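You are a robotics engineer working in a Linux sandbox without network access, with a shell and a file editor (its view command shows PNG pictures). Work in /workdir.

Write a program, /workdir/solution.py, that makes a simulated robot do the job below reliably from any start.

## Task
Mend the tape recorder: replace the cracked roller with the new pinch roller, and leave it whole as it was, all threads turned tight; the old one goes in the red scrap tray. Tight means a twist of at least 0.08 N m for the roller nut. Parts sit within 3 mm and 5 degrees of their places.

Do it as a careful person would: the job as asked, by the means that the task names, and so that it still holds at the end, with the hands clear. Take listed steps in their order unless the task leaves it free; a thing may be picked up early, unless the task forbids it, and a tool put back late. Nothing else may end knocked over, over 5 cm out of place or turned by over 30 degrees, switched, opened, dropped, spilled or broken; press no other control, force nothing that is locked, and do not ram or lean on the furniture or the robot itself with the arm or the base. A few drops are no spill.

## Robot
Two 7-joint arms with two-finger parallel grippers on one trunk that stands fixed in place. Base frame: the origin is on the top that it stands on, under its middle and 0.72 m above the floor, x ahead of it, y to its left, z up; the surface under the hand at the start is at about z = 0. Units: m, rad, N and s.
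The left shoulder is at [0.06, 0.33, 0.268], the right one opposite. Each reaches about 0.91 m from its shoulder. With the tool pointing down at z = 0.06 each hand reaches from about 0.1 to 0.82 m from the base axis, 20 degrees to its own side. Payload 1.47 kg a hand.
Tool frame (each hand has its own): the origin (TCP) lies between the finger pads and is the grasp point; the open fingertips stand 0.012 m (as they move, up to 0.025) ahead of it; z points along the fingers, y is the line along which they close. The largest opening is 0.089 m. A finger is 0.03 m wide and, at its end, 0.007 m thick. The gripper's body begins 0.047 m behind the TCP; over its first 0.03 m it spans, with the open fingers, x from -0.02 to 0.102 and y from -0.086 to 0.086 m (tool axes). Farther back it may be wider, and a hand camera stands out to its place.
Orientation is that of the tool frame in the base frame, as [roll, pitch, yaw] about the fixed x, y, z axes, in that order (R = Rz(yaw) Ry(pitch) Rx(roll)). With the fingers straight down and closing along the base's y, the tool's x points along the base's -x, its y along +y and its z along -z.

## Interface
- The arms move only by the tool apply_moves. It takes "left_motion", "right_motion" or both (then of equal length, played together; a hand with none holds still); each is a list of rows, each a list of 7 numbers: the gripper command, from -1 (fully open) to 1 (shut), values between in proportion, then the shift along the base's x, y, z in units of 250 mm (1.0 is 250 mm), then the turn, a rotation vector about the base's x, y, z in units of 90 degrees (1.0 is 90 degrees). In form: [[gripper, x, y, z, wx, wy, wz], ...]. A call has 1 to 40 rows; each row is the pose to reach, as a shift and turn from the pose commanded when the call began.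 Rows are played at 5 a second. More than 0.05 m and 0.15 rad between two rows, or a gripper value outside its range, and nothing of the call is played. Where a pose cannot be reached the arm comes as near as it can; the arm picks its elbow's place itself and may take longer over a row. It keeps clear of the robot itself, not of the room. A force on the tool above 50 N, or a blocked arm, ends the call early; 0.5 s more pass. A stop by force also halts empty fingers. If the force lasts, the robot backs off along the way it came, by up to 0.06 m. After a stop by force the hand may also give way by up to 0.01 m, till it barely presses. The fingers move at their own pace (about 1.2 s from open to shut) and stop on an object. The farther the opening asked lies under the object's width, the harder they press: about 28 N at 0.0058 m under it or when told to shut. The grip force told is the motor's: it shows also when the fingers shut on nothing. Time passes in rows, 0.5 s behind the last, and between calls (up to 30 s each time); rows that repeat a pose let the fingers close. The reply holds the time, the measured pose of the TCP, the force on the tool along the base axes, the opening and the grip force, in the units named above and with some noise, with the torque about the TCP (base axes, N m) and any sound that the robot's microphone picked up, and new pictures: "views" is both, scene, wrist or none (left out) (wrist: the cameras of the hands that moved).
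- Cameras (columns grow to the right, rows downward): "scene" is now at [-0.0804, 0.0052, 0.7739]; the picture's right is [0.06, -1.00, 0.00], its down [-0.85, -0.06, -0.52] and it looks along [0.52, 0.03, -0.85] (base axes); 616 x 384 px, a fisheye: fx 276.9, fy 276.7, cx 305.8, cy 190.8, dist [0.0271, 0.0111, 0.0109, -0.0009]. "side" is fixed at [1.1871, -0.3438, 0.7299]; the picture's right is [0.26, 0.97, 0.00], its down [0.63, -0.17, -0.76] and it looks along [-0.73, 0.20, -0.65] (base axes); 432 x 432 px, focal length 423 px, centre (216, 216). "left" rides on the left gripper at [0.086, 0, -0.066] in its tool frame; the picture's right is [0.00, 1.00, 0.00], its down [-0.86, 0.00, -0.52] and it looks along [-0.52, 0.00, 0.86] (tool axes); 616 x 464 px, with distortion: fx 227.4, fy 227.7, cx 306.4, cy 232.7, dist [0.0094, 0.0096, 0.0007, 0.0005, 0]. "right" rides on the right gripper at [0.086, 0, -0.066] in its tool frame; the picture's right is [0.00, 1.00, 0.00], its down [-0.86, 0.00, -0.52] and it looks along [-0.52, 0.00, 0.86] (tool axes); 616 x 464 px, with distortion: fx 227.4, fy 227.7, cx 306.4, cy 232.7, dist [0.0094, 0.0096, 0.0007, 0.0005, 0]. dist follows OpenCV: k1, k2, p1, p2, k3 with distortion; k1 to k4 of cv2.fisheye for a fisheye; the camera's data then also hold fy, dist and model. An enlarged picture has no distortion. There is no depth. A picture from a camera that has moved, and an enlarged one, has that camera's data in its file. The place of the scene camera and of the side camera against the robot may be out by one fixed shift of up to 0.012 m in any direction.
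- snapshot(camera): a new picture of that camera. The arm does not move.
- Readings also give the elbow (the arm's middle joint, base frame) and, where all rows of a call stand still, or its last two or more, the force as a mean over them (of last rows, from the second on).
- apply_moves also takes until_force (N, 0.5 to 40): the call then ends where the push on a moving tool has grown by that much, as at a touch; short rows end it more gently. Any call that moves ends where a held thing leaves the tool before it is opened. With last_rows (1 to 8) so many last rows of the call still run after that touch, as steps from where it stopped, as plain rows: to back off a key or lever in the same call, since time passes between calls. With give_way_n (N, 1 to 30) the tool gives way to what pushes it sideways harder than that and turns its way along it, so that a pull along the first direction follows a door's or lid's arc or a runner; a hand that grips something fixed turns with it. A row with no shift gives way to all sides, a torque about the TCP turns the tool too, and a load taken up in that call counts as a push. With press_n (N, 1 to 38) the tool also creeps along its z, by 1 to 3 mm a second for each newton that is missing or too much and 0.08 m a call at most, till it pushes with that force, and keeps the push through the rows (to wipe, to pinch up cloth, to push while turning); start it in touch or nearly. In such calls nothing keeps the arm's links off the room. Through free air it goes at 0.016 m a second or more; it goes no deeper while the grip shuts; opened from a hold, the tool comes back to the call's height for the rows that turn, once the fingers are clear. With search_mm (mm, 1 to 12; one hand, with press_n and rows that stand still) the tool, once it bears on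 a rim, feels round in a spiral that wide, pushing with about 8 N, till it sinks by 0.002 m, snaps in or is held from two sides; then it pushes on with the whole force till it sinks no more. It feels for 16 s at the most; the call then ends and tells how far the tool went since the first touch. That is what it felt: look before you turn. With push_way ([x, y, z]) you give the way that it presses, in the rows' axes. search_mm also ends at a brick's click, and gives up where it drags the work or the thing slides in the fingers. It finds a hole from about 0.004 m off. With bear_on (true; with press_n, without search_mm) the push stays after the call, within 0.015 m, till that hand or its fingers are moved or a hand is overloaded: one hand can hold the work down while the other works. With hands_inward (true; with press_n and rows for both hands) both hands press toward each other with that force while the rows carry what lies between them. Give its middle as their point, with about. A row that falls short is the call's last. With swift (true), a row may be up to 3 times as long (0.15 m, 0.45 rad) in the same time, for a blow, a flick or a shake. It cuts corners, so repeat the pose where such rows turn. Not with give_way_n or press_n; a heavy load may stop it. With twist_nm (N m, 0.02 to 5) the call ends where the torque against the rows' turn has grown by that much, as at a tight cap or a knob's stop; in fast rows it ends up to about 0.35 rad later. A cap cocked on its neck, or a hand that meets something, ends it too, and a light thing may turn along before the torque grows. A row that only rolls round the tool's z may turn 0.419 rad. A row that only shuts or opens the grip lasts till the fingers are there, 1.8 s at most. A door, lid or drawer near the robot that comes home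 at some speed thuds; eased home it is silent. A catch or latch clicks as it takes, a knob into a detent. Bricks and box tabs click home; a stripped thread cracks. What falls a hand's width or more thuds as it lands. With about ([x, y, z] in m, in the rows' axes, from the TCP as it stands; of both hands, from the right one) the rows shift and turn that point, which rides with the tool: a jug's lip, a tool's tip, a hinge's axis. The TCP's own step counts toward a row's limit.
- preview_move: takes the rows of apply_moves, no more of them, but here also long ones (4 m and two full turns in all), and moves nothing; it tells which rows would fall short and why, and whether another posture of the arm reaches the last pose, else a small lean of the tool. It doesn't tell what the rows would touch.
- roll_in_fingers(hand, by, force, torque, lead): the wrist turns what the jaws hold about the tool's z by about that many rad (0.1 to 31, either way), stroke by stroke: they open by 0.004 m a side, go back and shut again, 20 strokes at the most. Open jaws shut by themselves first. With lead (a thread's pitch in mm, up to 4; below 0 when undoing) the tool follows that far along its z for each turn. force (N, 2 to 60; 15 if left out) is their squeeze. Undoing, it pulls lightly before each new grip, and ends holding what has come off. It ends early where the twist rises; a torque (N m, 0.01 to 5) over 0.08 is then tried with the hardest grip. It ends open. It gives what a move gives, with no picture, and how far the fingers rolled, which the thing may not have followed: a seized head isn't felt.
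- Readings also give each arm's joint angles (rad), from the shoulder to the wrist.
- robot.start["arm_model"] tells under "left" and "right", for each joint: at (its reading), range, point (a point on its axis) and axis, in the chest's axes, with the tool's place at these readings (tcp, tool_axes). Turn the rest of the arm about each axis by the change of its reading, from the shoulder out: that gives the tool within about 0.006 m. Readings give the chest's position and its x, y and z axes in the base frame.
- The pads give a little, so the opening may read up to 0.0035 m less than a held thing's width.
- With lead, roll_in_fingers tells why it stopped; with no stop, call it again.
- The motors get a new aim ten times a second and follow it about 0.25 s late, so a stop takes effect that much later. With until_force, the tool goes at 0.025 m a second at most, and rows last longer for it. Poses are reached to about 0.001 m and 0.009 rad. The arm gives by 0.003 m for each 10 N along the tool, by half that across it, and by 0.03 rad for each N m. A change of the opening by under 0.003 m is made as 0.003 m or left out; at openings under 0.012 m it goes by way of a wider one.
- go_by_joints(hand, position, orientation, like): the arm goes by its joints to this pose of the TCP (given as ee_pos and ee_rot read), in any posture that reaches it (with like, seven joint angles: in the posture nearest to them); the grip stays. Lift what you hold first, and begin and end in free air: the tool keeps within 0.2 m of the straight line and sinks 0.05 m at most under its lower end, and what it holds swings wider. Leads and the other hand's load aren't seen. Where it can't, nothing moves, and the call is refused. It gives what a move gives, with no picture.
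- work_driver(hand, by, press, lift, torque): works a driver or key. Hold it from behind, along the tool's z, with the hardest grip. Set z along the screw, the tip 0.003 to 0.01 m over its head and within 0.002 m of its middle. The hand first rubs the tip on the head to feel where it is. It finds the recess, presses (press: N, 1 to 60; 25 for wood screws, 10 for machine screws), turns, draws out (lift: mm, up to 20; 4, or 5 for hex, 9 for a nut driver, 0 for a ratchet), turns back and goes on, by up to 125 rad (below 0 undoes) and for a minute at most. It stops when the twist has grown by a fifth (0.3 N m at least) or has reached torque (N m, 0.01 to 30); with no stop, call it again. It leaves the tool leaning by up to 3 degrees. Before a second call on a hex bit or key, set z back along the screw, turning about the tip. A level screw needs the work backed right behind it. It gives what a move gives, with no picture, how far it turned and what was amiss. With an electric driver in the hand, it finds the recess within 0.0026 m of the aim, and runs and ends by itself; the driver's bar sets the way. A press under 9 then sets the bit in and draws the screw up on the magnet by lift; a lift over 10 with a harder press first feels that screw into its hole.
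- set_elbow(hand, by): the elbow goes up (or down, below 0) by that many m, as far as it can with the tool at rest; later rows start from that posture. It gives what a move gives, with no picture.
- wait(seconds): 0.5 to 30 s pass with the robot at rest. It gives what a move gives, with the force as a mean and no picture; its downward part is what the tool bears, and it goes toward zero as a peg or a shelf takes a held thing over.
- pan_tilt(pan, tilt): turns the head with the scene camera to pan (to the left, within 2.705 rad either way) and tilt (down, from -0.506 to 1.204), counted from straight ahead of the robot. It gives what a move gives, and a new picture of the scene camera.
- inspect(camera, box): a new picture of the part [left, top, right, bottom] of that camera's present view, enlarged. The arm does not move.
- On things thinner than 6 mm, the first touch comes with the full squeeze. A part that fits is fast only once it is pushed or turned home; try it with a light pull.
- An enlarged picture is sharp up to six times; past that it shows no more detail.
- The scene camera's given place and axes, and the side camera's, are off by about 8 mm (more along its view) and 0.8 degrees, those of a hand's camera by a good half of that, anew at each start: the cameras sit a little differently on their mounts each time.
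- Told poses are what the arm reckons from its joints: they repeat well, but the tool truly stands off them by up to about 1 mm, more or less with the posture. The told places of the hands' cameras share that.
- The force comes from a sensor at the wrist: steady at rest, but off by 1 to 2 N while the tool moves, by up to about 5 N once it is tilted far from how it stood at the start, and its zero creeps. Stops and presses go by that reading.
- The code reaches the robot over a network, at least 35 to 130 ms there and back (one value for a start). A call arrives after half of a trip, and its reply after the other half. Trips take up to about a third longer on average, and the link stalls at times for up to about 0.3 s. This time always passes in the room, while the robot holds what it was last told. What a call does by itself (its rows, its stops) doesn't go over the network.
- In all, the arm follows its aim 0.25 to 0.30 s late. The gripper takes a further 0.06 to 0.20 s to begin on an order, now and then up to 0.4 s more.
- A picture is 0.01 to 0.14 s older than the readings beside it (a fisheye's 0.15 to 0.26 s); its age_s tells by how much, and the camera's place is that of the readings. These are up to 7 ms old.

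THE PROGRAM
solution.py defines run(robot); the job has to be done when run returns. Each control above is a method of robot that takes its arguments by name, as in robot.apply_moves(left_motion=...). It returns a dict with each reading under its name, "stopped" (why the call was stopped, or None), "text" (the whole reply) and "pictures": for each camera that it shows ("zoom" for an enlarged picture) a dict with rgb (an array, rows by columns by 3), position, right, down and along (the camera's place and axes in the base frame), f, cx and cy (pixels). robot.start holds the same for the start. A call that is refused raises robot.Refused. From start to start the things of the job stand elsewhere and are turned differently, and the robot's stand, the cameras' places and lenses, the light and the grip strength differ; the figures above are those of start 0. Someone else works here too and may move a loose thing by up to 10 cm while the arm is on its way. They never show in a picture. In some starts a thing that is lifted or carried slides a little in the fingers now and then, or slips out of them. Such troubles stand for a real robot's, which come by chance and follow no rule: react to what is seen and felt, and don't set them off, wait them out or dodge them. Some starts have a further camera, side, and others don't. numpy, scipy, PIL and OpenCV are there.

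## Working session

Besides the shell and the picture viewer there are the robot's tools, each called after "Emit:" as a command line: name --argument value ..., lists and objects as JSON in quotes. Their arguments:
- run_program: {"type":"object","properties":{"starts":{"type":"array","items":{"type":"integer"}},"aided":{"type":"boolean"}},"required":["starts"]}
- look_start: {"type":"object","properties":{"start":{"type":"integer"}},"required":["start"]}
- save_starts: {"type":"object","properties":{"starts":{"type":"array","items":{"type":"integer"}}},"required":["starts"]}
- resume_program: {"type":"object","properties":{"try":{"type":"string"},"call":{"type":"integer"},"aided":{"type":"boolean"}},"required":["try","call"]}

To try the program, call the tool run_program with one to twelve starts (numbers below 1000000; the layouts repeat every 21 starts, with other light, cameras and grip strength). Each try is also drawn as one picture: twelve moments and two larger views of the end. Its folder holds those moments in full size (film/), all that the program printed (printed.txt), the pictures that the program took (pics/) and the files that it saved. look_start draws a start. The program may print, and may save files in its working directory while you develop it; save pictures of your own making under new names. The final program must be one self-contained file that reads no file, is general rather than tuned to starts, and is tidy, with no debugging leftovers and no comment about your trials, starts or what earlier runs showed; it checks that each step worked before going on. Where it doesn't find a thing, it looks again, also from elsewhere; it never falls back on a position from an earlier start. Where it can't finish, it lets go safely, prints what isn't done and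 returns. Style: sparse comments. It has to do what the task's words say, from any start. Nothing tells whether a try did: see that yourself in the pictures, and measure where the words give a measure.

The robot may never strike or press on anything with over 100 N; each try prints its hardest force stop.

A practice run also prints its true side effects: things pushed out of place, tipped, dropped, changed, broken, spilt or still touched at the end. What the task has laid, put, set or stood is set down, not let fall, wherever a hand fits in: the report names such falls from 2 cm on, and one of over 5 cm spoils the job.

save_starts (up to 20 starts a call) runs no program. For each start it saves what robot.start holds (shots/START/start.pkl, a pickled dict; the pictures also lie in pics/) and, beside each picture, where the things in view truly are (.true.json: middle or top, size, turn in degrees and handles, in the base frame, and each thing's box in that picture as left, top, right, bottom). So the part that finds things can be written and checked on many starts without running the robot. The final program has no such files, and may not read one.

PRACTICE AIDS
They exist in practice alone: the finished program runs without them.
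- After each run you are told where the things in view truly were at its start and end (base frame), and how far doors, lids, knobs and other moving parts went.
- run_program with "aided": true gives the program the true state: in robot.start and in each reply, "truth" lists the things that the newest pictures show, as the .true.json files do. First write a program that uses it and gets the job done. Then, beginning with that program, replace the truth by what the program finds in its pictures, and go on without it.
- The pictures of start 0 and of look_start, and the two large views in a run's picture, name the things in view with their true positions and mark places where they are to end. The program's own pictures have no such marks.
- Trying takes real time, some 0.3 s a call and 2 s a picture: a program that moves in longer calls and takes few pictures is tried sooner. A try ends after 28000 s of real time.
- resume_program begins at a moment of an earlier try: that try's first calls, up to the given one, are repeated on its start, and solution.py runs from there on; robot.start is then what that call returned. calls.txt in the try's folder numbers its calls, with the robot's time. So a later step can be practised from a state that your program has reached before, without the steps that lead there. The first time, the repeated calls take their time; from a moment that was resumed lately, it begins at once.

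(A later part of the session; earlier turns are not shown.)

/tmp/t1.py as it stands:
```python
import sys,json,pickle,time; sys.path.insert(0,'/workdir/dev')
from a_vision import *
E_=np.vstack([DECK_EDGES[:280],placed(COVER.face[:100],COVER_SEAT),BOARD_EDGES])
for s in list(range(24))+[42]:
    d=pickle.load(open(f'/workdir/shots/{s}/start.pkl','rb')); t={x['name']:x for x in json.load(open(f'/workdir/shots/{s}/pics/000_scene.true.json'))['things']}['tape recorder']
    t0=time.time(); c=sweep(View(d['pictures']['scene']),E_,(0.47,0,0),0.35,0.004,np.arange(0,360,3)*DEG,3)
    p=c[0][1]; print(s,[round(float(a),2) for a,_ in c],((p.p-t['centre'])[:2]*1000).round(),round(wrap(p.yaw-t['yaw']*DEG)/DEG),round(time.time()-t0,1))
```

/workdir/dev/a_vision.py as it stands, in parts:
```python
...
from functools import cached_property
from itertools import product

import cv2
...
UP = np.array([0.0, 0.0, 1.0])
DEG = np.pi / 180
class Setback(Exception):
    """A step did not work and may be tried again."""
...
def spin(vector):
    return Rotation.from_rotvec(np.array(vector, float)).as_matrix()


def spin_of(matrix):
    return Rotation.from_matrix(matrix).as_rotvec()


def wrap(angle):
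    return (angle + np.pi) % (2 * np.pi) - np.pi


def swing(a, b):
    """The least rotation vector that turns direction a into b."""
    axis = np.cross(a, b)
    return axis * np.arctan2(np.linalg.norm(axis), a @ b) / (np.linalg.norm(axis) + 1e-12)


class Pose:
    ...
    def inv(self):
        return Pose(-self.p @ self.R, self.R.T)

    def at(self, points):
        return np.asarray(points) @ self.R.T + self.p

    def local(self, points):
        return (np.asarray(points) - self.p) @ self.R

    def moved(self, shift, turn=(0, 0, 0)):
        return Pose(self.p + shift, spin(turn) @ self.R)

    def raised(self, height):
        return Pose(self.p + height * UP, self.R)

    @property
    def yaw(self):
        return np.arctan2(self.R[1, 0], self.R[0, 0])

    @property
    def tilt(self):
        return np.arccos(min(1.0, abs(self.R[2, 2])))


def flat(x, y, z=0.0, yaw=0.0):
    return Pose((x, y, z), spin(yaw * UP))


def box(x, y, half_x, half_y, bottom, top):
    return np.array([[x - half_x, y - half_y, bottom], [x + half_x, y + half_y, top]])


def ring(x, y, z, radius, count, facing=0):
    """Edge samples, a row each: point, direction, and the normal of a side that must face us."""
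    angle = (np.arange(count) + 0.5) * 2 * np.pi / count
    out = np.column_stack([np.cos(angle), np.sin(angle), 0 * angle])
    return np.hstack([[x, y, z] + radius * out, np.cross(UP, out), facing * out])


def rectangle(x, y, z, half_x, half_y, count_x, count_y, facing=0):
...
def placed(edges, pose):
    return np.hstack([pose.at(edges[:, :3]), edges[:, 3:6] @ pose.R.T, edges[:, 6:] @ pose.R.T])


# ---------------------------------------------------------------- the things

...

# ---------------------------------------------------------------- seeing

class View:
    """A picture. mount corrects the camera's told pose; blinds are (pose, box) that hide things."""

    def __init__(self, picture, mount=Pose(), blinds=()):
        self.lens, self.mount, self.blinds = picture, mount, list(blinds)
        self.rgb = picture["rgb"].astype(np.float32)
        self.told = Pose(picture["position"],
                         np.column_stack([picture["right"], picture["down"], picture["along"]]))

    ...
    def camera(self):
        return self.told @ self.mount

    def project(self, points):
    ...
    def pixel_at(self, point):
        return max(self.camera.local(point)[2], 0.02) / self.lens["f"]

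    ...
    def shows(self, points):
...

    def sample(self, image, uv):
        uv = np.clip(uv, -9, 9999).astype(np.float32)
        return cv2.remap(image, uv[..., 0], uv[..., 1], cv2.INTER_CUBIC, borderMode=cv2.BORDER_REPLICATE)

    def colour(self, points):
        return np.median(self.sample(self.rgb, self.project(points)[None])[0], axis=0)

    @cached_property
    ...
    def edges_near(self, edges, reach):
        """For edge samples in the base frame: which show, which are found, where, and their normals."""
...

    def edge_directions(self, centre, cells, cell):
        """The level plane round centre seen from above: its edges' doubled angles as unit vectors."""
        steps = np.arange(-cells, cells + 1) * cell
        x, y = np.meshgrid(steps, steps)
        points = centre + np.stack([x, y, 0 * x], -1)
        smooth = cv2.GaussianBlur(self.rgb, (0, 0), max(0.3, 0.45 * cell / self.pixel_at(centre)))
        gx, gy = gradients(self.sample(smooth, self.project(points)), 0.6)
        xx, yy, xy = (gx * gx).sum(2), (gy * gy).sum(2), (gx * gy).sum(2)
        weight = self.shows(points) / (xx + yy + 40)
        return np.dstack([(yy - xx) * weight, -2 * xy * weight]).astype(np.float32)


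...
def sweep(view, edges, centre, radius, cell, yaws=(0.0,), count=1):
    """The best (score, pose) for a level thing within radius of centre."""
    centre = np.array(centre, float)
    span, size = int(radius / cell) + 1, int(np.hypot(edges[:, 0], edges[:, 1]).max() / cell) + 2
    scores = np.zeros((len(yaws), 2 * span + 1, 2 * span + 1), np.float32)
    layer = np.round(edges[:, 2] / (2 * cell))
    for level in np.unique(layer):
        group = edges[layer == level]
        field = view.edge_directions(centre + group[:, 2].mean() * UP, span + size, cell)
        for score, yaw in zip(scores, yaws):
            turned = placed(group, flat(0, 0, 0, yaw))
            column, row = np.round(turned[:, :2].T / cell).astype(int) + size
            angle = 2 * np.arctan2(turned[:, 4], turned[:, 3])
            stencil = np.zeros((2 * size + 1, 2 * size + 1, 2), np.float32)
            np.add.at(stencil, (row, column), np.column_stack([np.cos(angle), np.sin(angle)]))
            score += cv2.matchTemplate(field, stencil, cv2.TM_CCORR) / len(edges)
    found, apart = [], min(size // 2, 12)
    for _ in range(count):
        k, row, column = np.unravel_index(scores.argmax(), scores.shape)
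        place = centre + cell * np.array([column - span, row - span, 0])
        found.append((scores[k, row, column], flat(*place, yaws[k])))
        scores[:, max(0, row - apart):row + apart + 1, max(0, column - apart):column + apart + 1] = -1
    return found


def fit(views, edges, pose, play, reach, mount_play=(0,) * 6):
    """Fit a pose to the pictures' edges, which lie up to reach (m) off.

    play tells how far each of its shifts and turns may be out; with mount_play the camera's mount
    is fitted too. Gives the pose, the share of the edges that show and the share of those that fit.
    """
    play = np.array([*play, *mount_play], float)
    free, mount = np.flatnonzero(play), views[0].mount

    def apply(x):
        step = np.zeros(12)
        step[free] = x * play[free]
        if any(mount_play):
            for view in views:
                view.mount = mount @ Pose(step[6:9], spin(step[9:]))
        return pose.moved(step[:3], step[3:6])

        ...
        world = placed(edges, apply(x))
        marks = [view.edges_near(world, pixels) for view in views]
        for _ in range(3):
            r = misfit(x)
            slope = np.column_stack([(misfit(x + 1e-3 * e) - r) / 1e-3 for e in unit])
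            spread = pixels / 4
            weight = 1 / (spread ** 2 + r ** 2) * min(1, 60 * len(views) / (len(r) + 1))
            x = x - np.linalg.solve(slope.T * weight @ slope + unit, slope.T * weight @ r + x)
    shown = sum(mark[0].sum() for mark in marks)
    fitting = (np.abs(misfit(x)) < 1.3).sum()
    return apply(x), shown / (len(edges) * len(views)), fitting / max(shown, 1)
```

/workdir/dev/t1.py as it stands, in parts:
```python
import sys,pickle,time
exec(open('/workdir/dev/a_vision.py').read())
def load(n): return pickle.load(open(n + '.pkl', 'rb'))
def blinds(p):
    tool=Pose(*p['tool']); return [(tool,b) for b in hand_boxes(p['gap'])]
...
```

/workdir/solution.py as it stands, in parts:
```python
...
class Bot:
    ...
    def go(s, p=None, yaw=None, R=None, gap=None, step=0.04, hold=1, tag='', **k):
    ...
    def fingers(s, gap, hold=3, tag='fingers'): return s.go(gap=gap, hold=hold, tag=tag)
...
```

View /tmp/v/a.png

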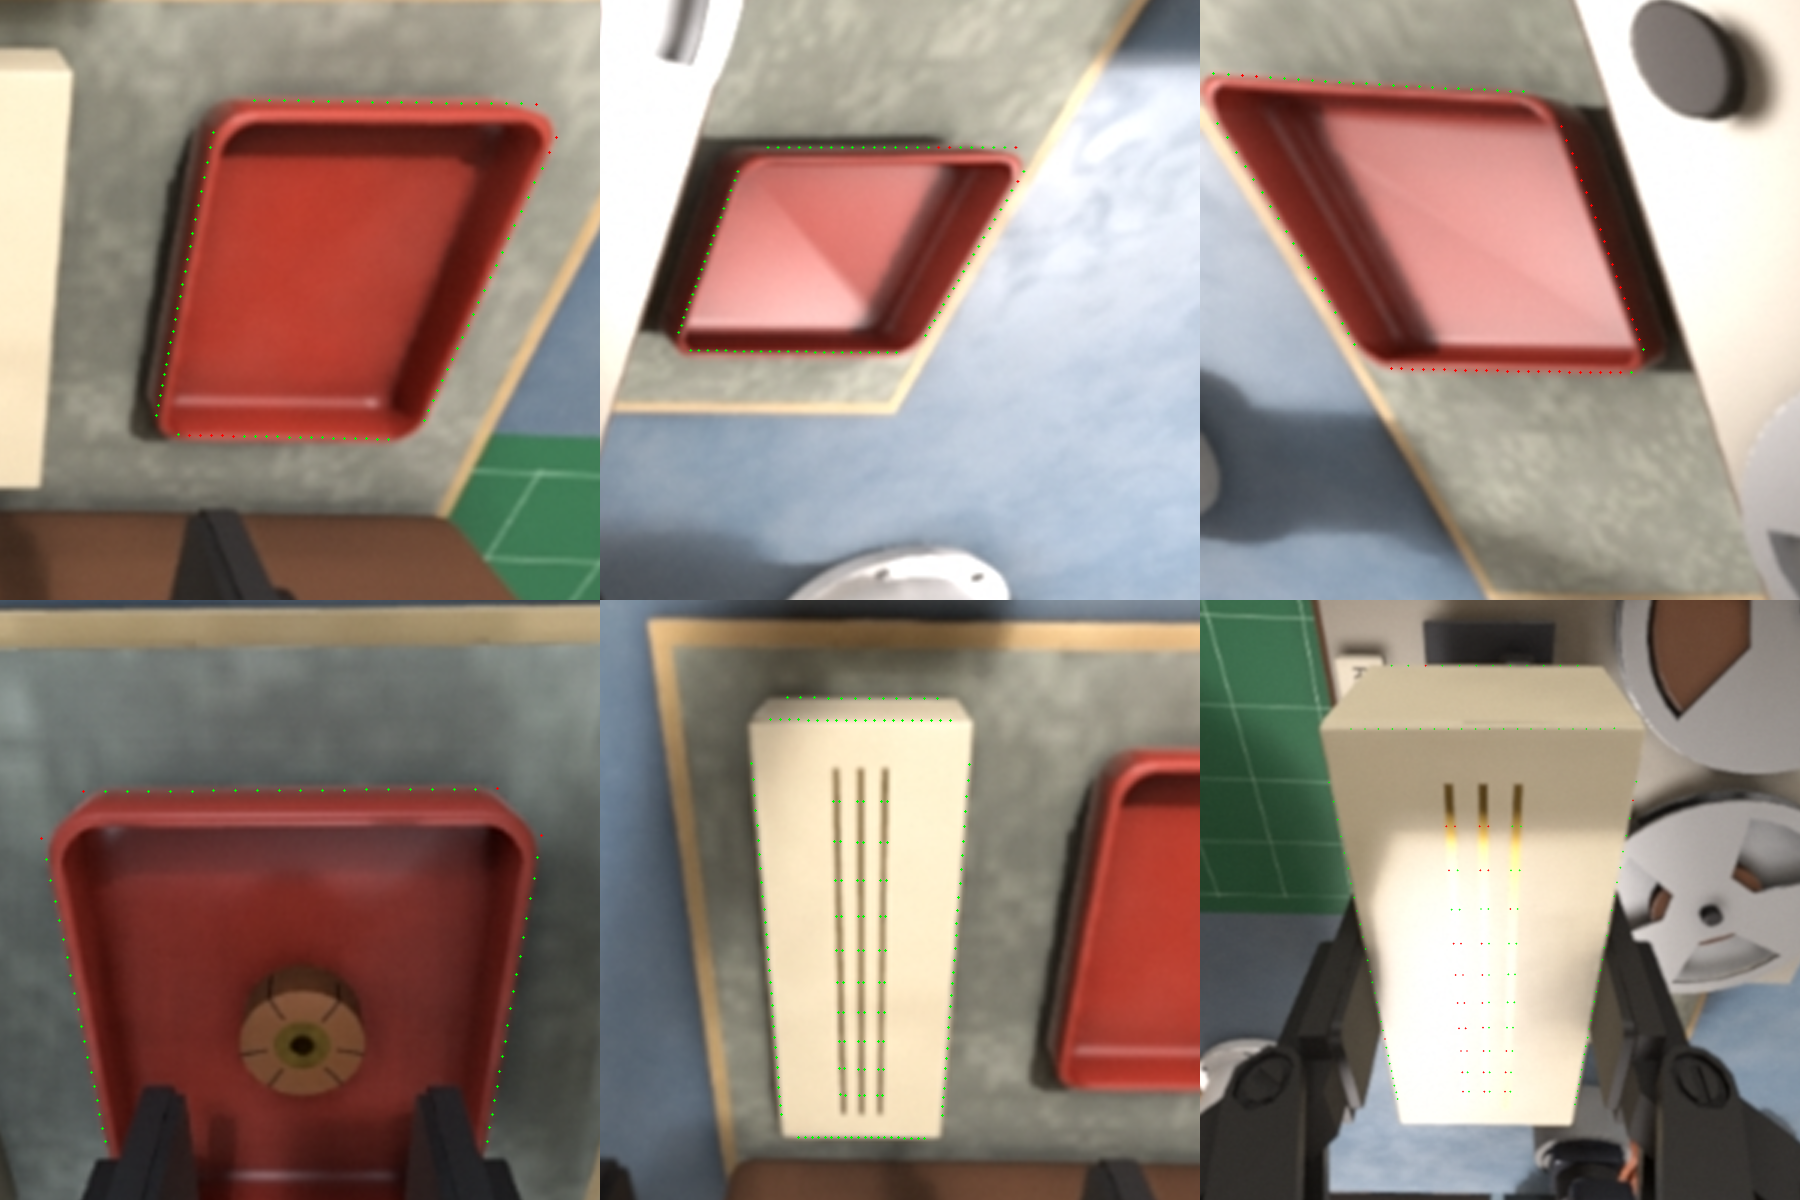

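```bash
cd /workdir; grep -l preview runs/*/solution.py; grep -h -i -A3 "preview\|fall short\|falls short\|out of reach" runs/*/printed.txt | cut -c1-420 | head -40; python3 - <<'E'
import pickle,numpy as np,json
for s in (0,3,11,13):
    d=pickle.load(open(f'shots/{s}/start.pkl','rb'))
    print(s,d['chest position'],d['left_ee_pos'],d['right_ee_pos'],d['head pan, tilt'],[k for k in d.keys()] if s==0 else '')
print(json.dumps(d['arm_model']['left'])[:1200])
E
grep -h "roll" runs/009_start1/printed.txt runs/010_start1/printed.txt runs/008_start1/printed.txt| cut -c1-520 | head -20
```

```text
left hand out of reach, approached as far as the arm can: row 9 (row 9: joint 7 at its end (1 is at the shoulder); short by 0.004 m and 0.017 rad)
right_ee_pos: [0.3002, -0.2502, 0.3994]
right_ee_rot: [-3.138, 0.0, -3.14]
right_wrist_force: [-0.2, 0.0, 0.0]
--
left hand out of reach, approached as far as the arm can: row 1 (row 1: joint 7 at its end (1 is at the shoulder); short by 0.024 m and 0.122 rad)
right_ee_pos: [0.3003, -0.2503, 0.3994]
right_ee_rot: [-3.138, 0.0, -3.14]
right_wrist_force: [-0.1, 0.1, 0.1]
--
left hand out of reach, approached as far as the arm can: row 1 (row 1: joint 7 at its end (1 is at the shoulder); short by 0.034 m and 0.122 rad)
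right_ee_pos: [0.3003, -0.2502, 0.3994]
right_ee_rot: [-3.138, 0.0, -3.14]
right_wrist_force: [-0.1, 0.0, -0.1]
--
 t=6.6 p=[0.6244, 0.0448, 0.3579] yaw=-11.7 F=[-0.1, -0.1, 0.0] M=[0.01, -0.02, 0.0] gap=0.0888 gf=0.1 j7=-2.812 st= ['left hand out of reach, approached as far as the arm can: row 9 (row 9: the arm is stretched; short by 0.013 m and 0.0 rad)']
 t=16.3 p=[0.6542, 0.1261, 0.2999] yaw=-67.2 F=[0.1, -0.2, -0.1] M=[0.03, 0.02, 0.01] gap=0.0888 gf=0.1 j7=2.208 st= 
 t=18.2 p=[0.6937, 0.1687, 0.2] yaw=-81.9 F=[0.2, -0.1, -0.3] M=[0.02, 0.02, 0.0] gap=0.0888 gf=0.0 j7=1.866 st= 
 t=24.5 p=[0.6402, 0.0779, 0.3576] yaw=178.1 F=[0.2, 0.0, 0.1] M=[0.0, 0.02, 0.01] gap=0.0888 gf=0.0 j7=0.38 st= ['left hand out of reach, approached as far as the arm can: row 3 (row 3: the arm is stretched; short by 0.008 m and 0.14 rad)']
 t=25.5 p=[0.6417, 0.0763, 0.3572] yaw=177.2 F=[-0.3, 0.1, -0.3] M=[-0.02, -0.05, 0.01] gap=0.0888 gf=0.0 j7=0.363 st= ['left hand out of reach, approached as far as the arm can: row 1 (row 1: the arm is stretched; short by 0.014 m and 0.07 rad)']
 t=26.6 p=[0.6414, 0.0749, 0.3567] yaw=-175.6 F=[0.0, 0.1, -0.3] M=[-0.01, 0.0, 0.0] gap=0.0888 gf=0.0 j7=0.49 st= ['left hand out of reach, approached as far as the arm can: row 2 (row 2: the arm is stretched; short by 0.005 m and 0.122 rad)']
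 t=33.0 p=[0.4497, 0.0999, 0.2996] yaw=0.2 F=[-0.2, -0.3, 0.0] M=[0.04, -0.03, 0.0] gap=0.0888 gf=0.1 j7=-2.627 st= 
 t=36.3 p=[0.4501, -0.2503, 0.4196] yaw=-0.1 F=[2.7, -2.6, 0.0] M=[0.02, 0.09, 0.39] gap=0.0888 gf=0.1 j7=-2.779 st= 
 t=38.4 p=[0.4502, 0.0999, 0.2797] yaw=0.3 F=[0.2, 0.1, 0.1] M=[-0.01, 0.03, 0.0] gap=0.0888 gf=0.0 j7=-2.625 st= 
--
 t=12.6 p=[0.7311, 0.0743, 0.1106] yaw=-102.1 F=[-0.7, -0.6, 0.4] M=[0.09, -0.06, 0.0] gap=0.0 gf=22.0 j7=1.581 st= ['left hand out of reach, approached as far as the arm can: row 5 (row 5: the arm is stretched; short by 0.026 m and 0.0 rad)']
 t=14.2 p=[0.7277, 0.0635, 0.1085] yaw=-102.0 F=[-0.3, 0.1, -0.1] M=[0.0, -0.05, 0.01] gap=0.0 gf=21.7 j7=1.623 st= ['left hand out of reach, approached as far as the arm can: row 4 (row 4: the arm is stretched; short by 0.005 m and 0.0 rad)']
 t=15.3 p=[0.7287, 0.0641, 0.1063] yaw=-102.0 F=[-0.1, 0.0, 0.0] M=[0.0, -0.02, 0.01] gap=0.0 gf=21.5 j7=1.621 st= ['left hand out of reach, approached as far as the arm can: row 1 (row 1: the arm is stretched; short by 0.022 m and 0.0 rad)']
0 [0.0001, -0.0, 0.268] [0.382, 0.0866, 0.2994] [0.4664, -0.385, 0.2955] [0.065, 1.025] ['stopped', 'text', 'time_s', 'left_ee_pos', 'left_ee_rot', 'left_wrist_force', 'left_moment', 'left_finger_gap', 'left_grasp_force', 'left_joint angles', 'left_elbow', 'right_ee_pos', 'right_ee_rot', 'right_wrist_force', 'right_moment', 'right_finger_gap', 'right_grasp_force', 'right_joint angles', 'right_elbow', 'chest position', 'chest axes', 'head pan, tilt', 'pictures', 'arm_model']
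3 [-0.0, 0.0001, 0.2679] [0.3922, 0.2458, 0.3097] [0.374, -0.1158, 0.3846] [0.278, 0.689] 
11 [-0.0001, -0.0001, 0.268] [0.3933, 0.2441, 0.314] [0.3655, -0.1407, 0.3413] [-0.274, 0.908] 
13 [0.0, -0.0001, 0.268] [0.3348, 0.2035, 0.3863] [0.3816, -0.0888, 0.3601] [0.429, 1.155] 
{"at": [1.17967, -0.67248, -0.46984, 2.08864, -0.28711, 1.66679, -2.36754], "range": [[-3.05433, 3.05433], [-2.02458, 2.05949], [-3.05433, 3.05433], [-0.05236, 3.15905], [-3.05433, 3.05433], [-1.65806, 3.10669], [-3.05433, 3.05433]], "point": [[0.06, 0.33, 0.0], [0.06, 0.33, 0.0], [-0.0096, 0.4987, 0.2293], [0.0263, 0.4739, 0.2584], [0.2806, 0.2564, 0.3651], [0.2806, 0.2564, 0.3651], [0.3349, 0.2034, 0.268]], "axis": [[0.0, 0.0, -1.0], [0.9245, 0.3813, 0.0], [0.2375, -0.5758, -0.7823], [0.6892, 0.6674, -0.282], [-0.7124, 0.6953, -0.0954], [0.6985, 0.7156, -0.0001], [0.0004, -0.0002, 1.0]], "slides": [false, false, false, false, false, false, false], "tcp": [0.3349, 0.2034, 0.1182], "tool_axes": [[-1.0, -0.0007, 0.0004], [-0.0007, 1.0, 0.0002], [-0.0004, 0.0002, -1.0]]}
    [('pinch roller', [0.686, 0.172, 0.014], 174.0, 0), ('roller nut', [0.436, 0.198, 0.148], -92.0, 1), ('cracked roller', [0.436, 0.198, 0.095], 174.0, 0)]
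    [('pinch roller', [0.686, 0.172, 0.014], 174.0, 0), ('roller nut', [0.679, 0.101, 0.014], 128.0, 0), ('cracked roller', [0.436, 0.198, 0.095], 174.0, 0)]
    [('pinch roller', [0.686, 0.172, 0.014], 174.0, 0), ('roller nut', [0.679, 0.101, 0.014], 128.0, 0), ('cracked roller', [0.436, 0.198, 0.095], 174.0, 0)]
    [('pinch roller', [0.686, 0.172, 0.014], 174.0, 0), ('roller nut', [0.679, 0.101, 0.014], 128.0, 0), ('cracked roller', [0.436, 0.198, 0.095], 174.0, 0)]
    [('pinch roller', [0.686, 0.172, 0.014], 174.0, 0), ('roller nut', [0.679, 0.101, 0.014], 128.0, 0), ('cracked roller', [0.437, 0.199, 0.129], 174.0, 1)]
    [('pinch roller', [0.686, 0.172, 0.014], 174.0, 0), ('roller nut', [0.679, 0.101, 0.014], 128.0, 0), ('cracked roller', [0.226, 0.198, 0.018], -95.0, 0)]
    [('pinch roller', [0.686, 0.172, 0.044], 174.0, 0), ('roller nut', [0.679, 0.101, 0.014], 128.0, 0), ('head cover', [0.215, 0.089, 0.026], -6.0, 0)]
    [('pinch roller', [0.436, 0.199, 0.124], -96.0, 0), ('roller nut', [0.679, 0.101, 0.014], 128.0, 0), ('head cover', [0.215, 0.089, 0.026], -6.0, 0)]
    [('pinch roller', [0.436, 0.199, 0.095], -96.0, 0), ('roller nut', [0.679, 0.101, 0.014], 128.0, 0), ('head cover', [0.215, 0.089, 0.026], -6.0, 0)]
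    [('pinch roller', [0.436, 0.199, 0.095], -96.0, 0), ('roller nut', [0.437, 0.198, 0.124], 128.0, 0), ('head cover', [0.215, 0.089, 0.026], -6.0, 0)]
    [('pinch roller', [0.436, 0.199, 0.095], -96.0, 0), ('roller nut', [0.437, 0.198, 0.119], 128.0, 0), ('head cover', [0.215, 0.089, 0.026], -6.0, 0)]
roll t=485.6 p=[0.4367, 0.1982, 0.1378] yaw=4.1 F=[0.1, 0.0, -0.7] M=[0.0, 0.02, 0.02] gap=0.0323 gf=0.0 j7=-2.723 st= ['fingers rolled: 18.675', 'strokes: 7']
    [('pinch roller', [0.436, 0.199, 0.095], -96.0, 0), ('roller nut', [0.436, 0.198, 0.111], 140.0, 0), ('head cover', [0.215, 0.089, 0.026], -6.0, 0)]
roll t=546.5 p=[0.4363, 0.1984, 0.1364] yaw=4.0 F=[0.2, -0.2, -0.5] M=[0.02, 0.02, 0.01] gap=0.0323 gf=0.0 j7=-2.749 st= ['fingers rolled: 15.708', 'strokes: 6']
    [('pinch roller', [0.436, 0.199, 0.095], -96.0, 0), ('roller nut', [0.436, 0.198, 0.109], -40.0, 0), ('head cover', [0.215, 0.089, 0.026], -6.0, 0)]
roll t=582.1 p=[0.4364, 0.1983, 0.1345] yaw=66.2 F=[0.2, 0.0, -0.4] M=[-0.01, 0.01, 0.01] gap=0.0323 gf=0.1 j7=-1.674 st=the twist at the ['fingers rolled: 5.393', 'strokes: 4', 'stopped: the twist at the wrist rose to the torque asked for']
    [('pinch roller', [0.436, 0.199, 0.095], -96.0, 0), ('roller nut', [0.436, 0.198, 0.108], -37.0, 0), ('head cover', [0.215, 0.089, 0.026], -6.0, 0)]
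roll t=282.1 p=[0.4367, 0.1977, 0.1332] yaw=-46.1 F=[-0.3, 0.2, -0.5] M=[-0.03, -0.06, 0.01] gap=0.0323 gf=0.0 j7=2.642 st=None ['fingers rolled: -15.01', 'strokes: 6']
fingers rolled: -15.01
['stopped', 'text', 'time_s', 'left_ee_pos', 'left_ee_rot', 'left_wrist_force', 'left_mean force', 'left_moment', 'left_finger_gap', 'left_grasp_force', 'left_joint angles', 'left_elbow', 'right_ee_pos', 'right_ee_rot', 'right_wrist_force', 'right_mean force', 'right_moment', 'right_finger_gap', 'right_grasp_force', 'right_joint angles', 'right_elbow', 'chest position', 'chest axes', 'head pan, tilt', 'fingers rolled', 'strokes', 'truth', 'pictures']
```

```bash
cd /workdir; cat > dev/t4.py <<'E'
__name__='x'
exec(open('/workdir/dev/t1.py').read())
np.set_printoptions(precision=2,suppress=True)
a=pickle.load(open('/tmp/v/cal10.pkl','rb')); M10,F10=Pose(a[0],a[1]),Pose(a[2],a[3])
a=pickle.load(open('/tmp/v/cal1.pkl','rb')); M1,F1=Pose(a[0],a[1]),Pose(a[2],a[3])
S=[('014_start10/tray',M10,F10),('014_start10/a1',M10,F10),('014_start10/a3',M10,F10),('014_start10/a2',M10,F10),('009_start1/t0',M1,F1)]
V=[]
for n,M,F in S:
    p=load('/workdir/runs/'+n); V.append((View(p,M,blinds(p)+[(F,box(0,0,.145,.125,0,.083))]),F))
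for z in (0.026,0.028,0.03):
  for d in (0,0.0007,0.0014,0.002):
    E=rectangle(0,0,z,0.055-d,0.045-d,24,20); out=[]
    for v,F in V:
        q2,sh,fi=fit([v],E,F@flat(0.245,-0.04),(.003,.003,0,0,0,.05),0.003)
        out.append(f"{fi:.2f} {(F.inv()@q2).p[:2]*1000}")
    print(z,d,out)
for v,F in V:
    for inset,z in ((0.003,0.029),(0.006,0.022),(0.012,0.012)):
        c=v.colour((F@flat(0.245,-0.04)).at(rectangle(0,0,z,0.055-inset,0.045-inset,10,10)[:,:3])); print(c,round((c[0]-c[2])/(c[0]+c[2]),2),end='  ')
    print()
E
python3 dev/t4.py
```

```text
0.026 0 ['0.74 [246.24 -40.89]', '0.97 [248.47 -40.52]', '0.95 [249.11 -40.59]', '0.88 [248.64 -39.7 ]', '0.80 [243.85 -39.55]']
0.026 0.0007 ['0.57 [246.28 -40.57]', '0.97 [248.43 -40.34]', '0.97 [249.09 -41.15]', '0.97 [249.36 -39.99]', '0.52 [244.56 -40.18]']
0.026 0.0014 ['0.73 [242.25 -39.21]', '0.80 [247.7  -40.19]', '0.75 [248.46 -39.08]', '0.95 [250.15 -40.29]', '0.76 [245.27 -40.77]']
0.026 0.002 ['0.50 [242.9  -38.61]', '0.74 [246.97 -39.79]', '0.77 [247.68 -39.63]', '0.81 [249.97 -40.86]', '0.56 [245.88 -40.2 ]']
0.028 0 ['0.88 [244.26 -39.74]', '0.92 [246.8  -39.98]', '0.71 [247.25 -40.4 ]', '0.84 [246.15 -39.14]', '0.90 [244.37 -40.87]']
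0.028 0.0007 ['0.67 [244.96 -39.6 ]', '0.97 [246.78 -39.67]', '0.98 [247.38 -41.16]', '0.91 [246.87 -39.56]', '0.80 [245.12 -39.63]']
0.028 0.0014 ['0.83 [242.76 -40.95]', '0.97 [246.56 -39.55]', '0.74 [247.28 -38.9 ]', '0.97 [247.58 -39.85]', '0.62 [245.83 -39.91]']
0.028 0.002 ['0.90 [243.33 -41.42]', '0.78 [246.18 -40.05]', '0.77 [246.43 -39.59]', '0.97 [247.95 -40.26]', '0.81 [243.52 -40.8 ]']
0.03 0 ['0.81 [245.52 -38.76]', '0.83 [244.83 -39.65]', '0.49 [244.82 -40.21]', '0.79 [243.68 -37.84]', '0.94 [245.03 -40.97]']
0.03 0.0007 ['0.88 [245.13 -38.54]', '0.95 [245.09 -39.05]', '0.98 [245.65 -41.05]', '0.87 [244.37 -39.14]', '0.96 [245.64 -40.98]']
0.03 0.0014 ['1.00 [243.45 -38.54]', '0.97 [245.07 -38.88]', '0.73 [245.61 -38.76]', '0.97 [245.08 -39.45]', '0.96 [243.61 -39.68]']
0.03 0.002 ['0.91 [243.81 -40.05]', '0.91 [244.93 -39.19]', '0.90 [245.29 -39.42]', '0.95 [245.89 -39.7 ]', '0.94 [244.13 -39.51]']
[171.4   62.03  49.71] 0.55  [99.86 36.39 29.71] 0.54  [166.1   57.69  45.21] 0.57  
[140.56  71.35  63.31] 0.38  [109.43  38.11  30.74] 0.56  [161.11  93.79  88.53] 0.29  
[143.35  59.81  50.23] 0.48  [104.76  47.79  40.5 ] 0.44  [148.62  88.88  84.1 ] 0.28  
[129.26  72.03  63.46] 0.34  [113.57  52.34  46.56] 0.42  [189.22 165.16 157.87] 0.09  
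[90.58 39.59 37.43] 0.42  [70.55 28.42 26.57] 0.45  [94.56 41.94 36.01] 0.45  
```

```bash
cd /workdir; cp dev/a_vision.py dev/a_vision_old.py; python3 - <<'E'
s=open('dev/a_vision.py').read()
s=s.replace("from itertools import product\n","from itertools import product\n")
a=s.index("# ---------------------------------------------------------------- the things")
b=s.index("# ---------------------------------------------------------------- seeing")
s=s[:a]+'''def filled(corners, spacing):
    axes = [np.linspace(low, high, int((high - low) / spacing) + 2) for low, high in corners.T]
    return np.array(list(product(*axes)))


def distance_to_box(points, corners):
    """Below zero inside."""
    beyond = np.maximum(corners[0] - points, points - corners[1])
    return np.linalg.norm(np.maximum(beyond, 0), axis=-1) + np.minimum(beyond.max(-1), 0)


def apart(a, b):
    """The level distance between two poses."""
    return np.linalg.norm((a.p - b.p)[:2])


# ---------------------------------------------------------------- the things

class Part:
    """rim and core are the outer and inner edges of its top, foot those of its underside.

    tint tells it from a look-alike: points on it, and the range of their (red - blue) / (red + blue).
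    """

    def __init__(self, name, size, rim, core=None, foot=None, tint=None):
        self.name, (self.length, self.width, self.height) = name, size
        self.rim, self.core, self.tint = rim, rim if core is None else core, tint
        self.face = rim if core is None else np.vstack([rim, core])
        self.edges = self.face if foot is None else np.vstack([self.face, foot])
        self.round = self.length == self.width
        self.box = box(0, 0, self.length / 2, self.width / 2, 0, self.height)


def roller(name, warmth):
    return Part(name, (0.028, 0.028, 0.012), rim=ring(0, 0, 0.012, 0.014, 60),
                core=np.vstack([ring(0, 0, 0.012, 0.0065, 44), ring(0, 0, 0.012, 0.0028, 20)]),
                foot=ring(0, 0, 0, 0.014, 60, facing=1),
                tint=(ring(0, 0, 0.012, 0.0105, 30)[:, :3], *warmth))


OLD_ROLLER = roller("cracked roller", warmth=(0.2, 1))
NEW_ROLLER = roller("new roller", warmth=(-1, 0.2))
NUT = Part("roller nut", (0.022, 0.022, 0.012), rim=ring(0, 0, 0.012, 0.01062, 64),
           core=ring(0, 0, 0.012, 0.00282, 28), foot=ring(0, 0, 0, 0.0108, 40, facing=1))
COVER = Part("head cover", (0.131, 0.053, 0.036), rim=rectangle(0, 0, 0.036, 0.0655, 0.0264, 30, 20),
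             core=np.vstack([rectangle(0, y, 0.0366, 0.055, 0.0008, 10, 0) for y in (-0.006, 0, 0.006)]),
             foot=rectangle(0, 0, 0, 0.0655, 0.0264, 12, 12, facing=1))
TRAY = Part("scrap tray", (0.11, 0.09, 0.022), rim=rectangle(0, 0, 0.022, 0.053, 0.043, 24, 20),
            tint=(rectangle(0, 0, 0.014, 0.049, 0.039, 10, 10)[:, :3], 0.25, 1))
TRAY_FLOOR = 0.004
TRAY_SOLIDS = ([box(0, 0, 0.055, 0.045, 0, TRAY_FLOOR)]
               + [box(x, 0, 0.003, 0.045, 0, 0.022) for x in (-0.052, 0.052)]
               + [box(0, y, 0.055, 0.003, 0, 0.022) for y in (-0.042, 0.042)])

BOARD_TOP, DECK_TOP, REEL_TOP, SPINDLE_TOP = 0.008, 0.0845, 0.094, 0.114
COVER_SEAT = flat(0, -0.058, 0.083)
ROLLER_SEAT = flat(0.036, -0.062, 0.089)
NUT_SEAT = flat(0.036, -0.062, 0.102)

DECK_EDGES = np.vstack([rectangle(0, 0, DECK_TOP, 0.138, 0.1178, 30, 30)]
                       + [ring(x, 0.05, REEL_TOP, 0.0634, 60) for x in (-0.0697, 0.0697)]
                       + [ring(x, -0.088, 0.092, 0.0118, 20) for x in (-0.1118, 0.1118)])
KEY_EDGES = np.vstack([rectangle(x, -0.106, 0.0877, 0.0115, 0.0088, 4, 4)
                       for x in (-0.039, -0.013, 0.013, 0.039)])
PLATE_EDGES = rectangle(0, -0.058, 0.0847, 0.063, 0.0239, 50, 24)
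BOARD_EDGES = rectangle(0, 0, BOARD_TOP, 0.33, 0.13, 30, 14)

CASE = box(0, 0, 0.145, 0.125, 0, 0.0835)
FITTINGS = [box(0, 0, 0.33, 0.13, 0, BOARD_TOP),
            box(0, -0.106, 0.051, 0.009, 0.08, 0.088),        # keys
            box(-0.038, -0.05, 0.018, 0.008, 0.08, 0.098),    # heads
            box(0.036, -0.043, 0.003, 0.003, 0.08, 0.1025)]   # capstan
for side in (-1, 1):
    FITTINGS += [box(side * 0.112, -0.088, 0.012, 0.012, 0.08, 0.092),
                 box(side * 0.07, 0.05, 0.005, 0.005, 0.08, 0.114),
                 box(side * 0.07, 0.05, 0.062, 0.04, 0.08, REEL_TOP),
                 box(side * 0.07, 0.05, 0.04, 0.062, 0.08, REEL_TOP)]


# ---------------------------------------------------------------- the hand's shape

FULL_GAP = 0.0888


def fingertip(gap):
    """How far the fingertips stand ahead of the TCP."""
    return np.interp(gap, [0, 0.022, 0.028, 0.04, 0.053, 0.07, 0.089],
                     [0.0243, 0.0254, 0.0252, 0.0242, 0.0226, 0.0189, 0.0124])


def finger_boxes(gap):
    tip, boxes = fingertip(gap), []
    for sign in (-1, 1):
        boxes += [box(0, sign * (gap / 2 + 0.004), 0.015, 0.004, -0.02, tip),
                  box(0, sign * (gap / 2 + 0.009), 0.016, 0.009, -0.04, tip - 0.018),
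                  box(0, sign * (gap / 2 + 0.025), 0.008, 0.022, -0.075, tip - 0.045)]
    return boxes


PALM = box(0, 0, 0.038, 0.055, -0.11, -0.04)
HAND_BOXES = [PALM, box(0.07, 0, 0.038, 0.014, -0.09, -0.055), box(-0.045, 0, 0.015, 0.025, -0.11, -0.075)]


def hand_points(gap):
    return np.vstack([filled(b, 0.007) for b in finger_boxes(gap)] + [filled(b, 0.014) for b in HAND_BOXES])


def open_gap(part):
    return part.width + (0.013 if part.round else 0.018)


def grasp(part, turn, lean):
    """The tool's pose in a part's frame. A leaning hand holds with its fingers' lower corners."""
    R = spin(turn * UP) @ spin((0, lean, 0)) @ np.diag([1.0, -1.0, -1.0])
    corner = np.clip(lean / (15 * DEG), -1, 1) * 0.01
    height = (0.0025 if part.round else 0.016) + (0.015 - abs(corner)) * np.sin(abs(lean))
    return Pose(height * UP - R @ (corner, 0, fingertip(part.width)), R)


'''+s[b:]
a=s.index("class View:"); b=s.index("    def sample(self, image, uv):")
s=s[:a]+'''def camera_pose(picture):
    return Pose(picture["position"], np.column_stack([picture["right"], picture["down"], picture["along"]]))


class View:
    """A picture. mount corrects the camera's told pose; blinds are (pose, box) that hide things."""

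    def __init__(self, picture, mount=Pose(), blinds=(), told=None):
        self.lens, self.mount, self.blinds = picture, mount, list(blinds)
        self.rgb = picture["rgb"].astype(np.float32)
        self.told = told or camera_pose(picture)

'''+s[s.index("    @property\n    def camera(self):"):]
s=s.replace('''    def colour(self, points):
        return np.median(self.sample(self.rgb, self.project(points)[None])[0], axis=0)
''','''    def warmth(self, points):
        red, _, blue = np.median(self.sample(self.rgb, self.project(points)[None])[0], axis=0)
        return (red - blue) / (red + blue + 20)
''')
s=s.replace('''    def edge_directions(self''','''    def agreement(self, edges):
        """The share of the edge samples that are in sight, and the share of those that are found."""
        shown, found, uv, _ = self.edges_near(edges, 2.5)
        close = np.linalg.norm(uv - self.project(edges[:, :3]), axis=1) < 1.5
        return shown.mean(), (found & close).sum() / max(shown.sum(), 1)

    def edge_directions(self''')
s=s.replace('''    play tells how far each of its shifts and turns may be out; with mount_play the camera's mount
    is fitted too. Gives the pose, the share of the edges that show and the share of those that fit.
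''','''    play tells how far each of its shifts and turns may be out. With mount_play the views' mount
    is fitted too.
''')
s=s[:s.index("    shown = sum(mark[0].sum()")]+"    return apply(x)\n"
s=s.replace("found, apart = [], min(size // 2, 12)","found, near = [], min(size // 2, 12)").replace("max(0, row - apart):row + apart + 1, max(0, column - apart):column + apart + 1","max(0, row - near):row + near + 1, max(0, column - near):column + near + 1")
open('dev/a_vision.py','w').write(s)
E
cat > dev/b_arm.py <<'E'


# ---------------------------------------------------------------- the arm

def pointing_down(position, yaw, tilt=(0, 0, 0)):
    """A tool pose with the fingers down and the hand's camera out toward yaw, then tilted."""
    return Pose(position, spin(tilt) @ spin(yaw * UP) @ np.diag([1.0, -1.0, -1.0]))


class Arm:
    def __init__(self, robot, side):
        self.robot, self.side = robot, side
        self.shoulder = np.add(robot.start["chest position"], robot.start["arm_model"][side]["point"][0])
        self.note(robot.start)
        self.aim, self.opening = self.tool, self.gap

    def note(self, reply):
        side = self.side
        self.tool = Pose(reply[f"{side}_ee_pos"], Rotation.from_euler("xyz", reply[f"{side}_ee_rot"]).as_matrix())
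        self.gap = reply[f"{side}_finger_gap"]
        self.force = np.array(reply.get(f"{side}_mean force") or reply[f"{side}_wrist_force"])
        self.twist = reply[f"{side}_moment"][2]
        return reply

    def bearing(self, point):
        return np.arctan2(*(point - self.shoulder)[1::-1])

    def posture(self, pose):
        """A pose's tilt, its yaw, and its wrist's turn from the middle of that joint's range."""
        tilt = swing(-UP, pose.R[:, 2])
        yaw = Pose(R=spin(-tilt) @ pose.R).yaw
        return tilt, yaw, wrap(yaw - self.bearing(pose.p))

    def reaches(self, pose):
        flange = pose.local(self.shoulder) + (0, 0, 0.2467)
        stretch = np.hypot(np.hypot(*flange[:2]) - 0.076, flange[2])
        return stretch < 0.63 and pose.R[2, 2] < -0.6 and abs(self.posture(pose)[2]) < 145 * DEG

    def line(self, start, goal, step=0.04):
        tilt, yaw, wrist = self.posture(start)
        end_tilt, _, end_wrist = self.posture(goal)
        turn = wrap(self.bearing(goal.p) - self.bearing(start.p)) + end_wrist - wrist
        count = int(max(np.linalg.norm(goal.p - start.p) / step,
                        (abs(turn) + np.linalg.norm(end_tilt - tilt)) / 0.14)) + 1
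        return [pointing_down(start.p + t * (goal.p - start.p), yaw + t * turn, tilt + t * (end_tilt - tilt))
                for t in np.arange(1, count + 1) / count]

    def play(self, poses, **options):
        """Pass through the poses. Tells whether the last was reached."""
        command = float(np.clip(1 - 2 * self.opening / FULL_GAP, -1, 1))
        size = 40 if options else 20
        for first in range(0, len(poses), size):
            batch = poses[first:first + size]
            rows = [[command, *((pose.p - self.aim.p) / 0.25).tolist(),
                     *(spin_of(pose.R @ self.aim.R.T) / (np.pi / 2)).tolist()] for pose in batch]
            self.reply = self.note(self.robot.apply_moves(**{f"{self.side}_motion": rows}, **options))
            if self.reply["stopped"] or "out of reach" in self.reply["text"]:
                self.aim = self.tool
                return False
            self.aim = batch[-1]
        return True

    def move(self, *goals, step=0.04):
        """Go through free air in straight lines. Tells whether it got there."""
        poses = []
        for goal in goals:
            poses += self.line(poses[-1] if poses else self.aim, goal, step)
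        if not self.play(poses + poses[-1:]):
            return False
        # Rows count from the commanded pose, which is only known through the readings.
        off, turn = self.tool.p - self.aim.p, spin_of(self.tool.R @ self.aim.R.T)
        share = 0.4 if np.linalg.norm(off) < 0.0012 and np.linalg.norm(turn) < 0.012 else 1.0
        self.aim = self.aim.moved(share * off, share * turn)
        return True

    def feel(self, goal, force, step=0.002):
        """Go toward goal until the push has grown by force. Tells whether it was stopped."""
        return not self.play(self.line(self.aim, goal, step), until_force=force)

    def set_fingers(self, opening):
        self.opening = opening
        self.play([self.aim] * 3)

    def roll(self, **options):
        """Turn what lies between the fingers. Gives the reason for a stop."""
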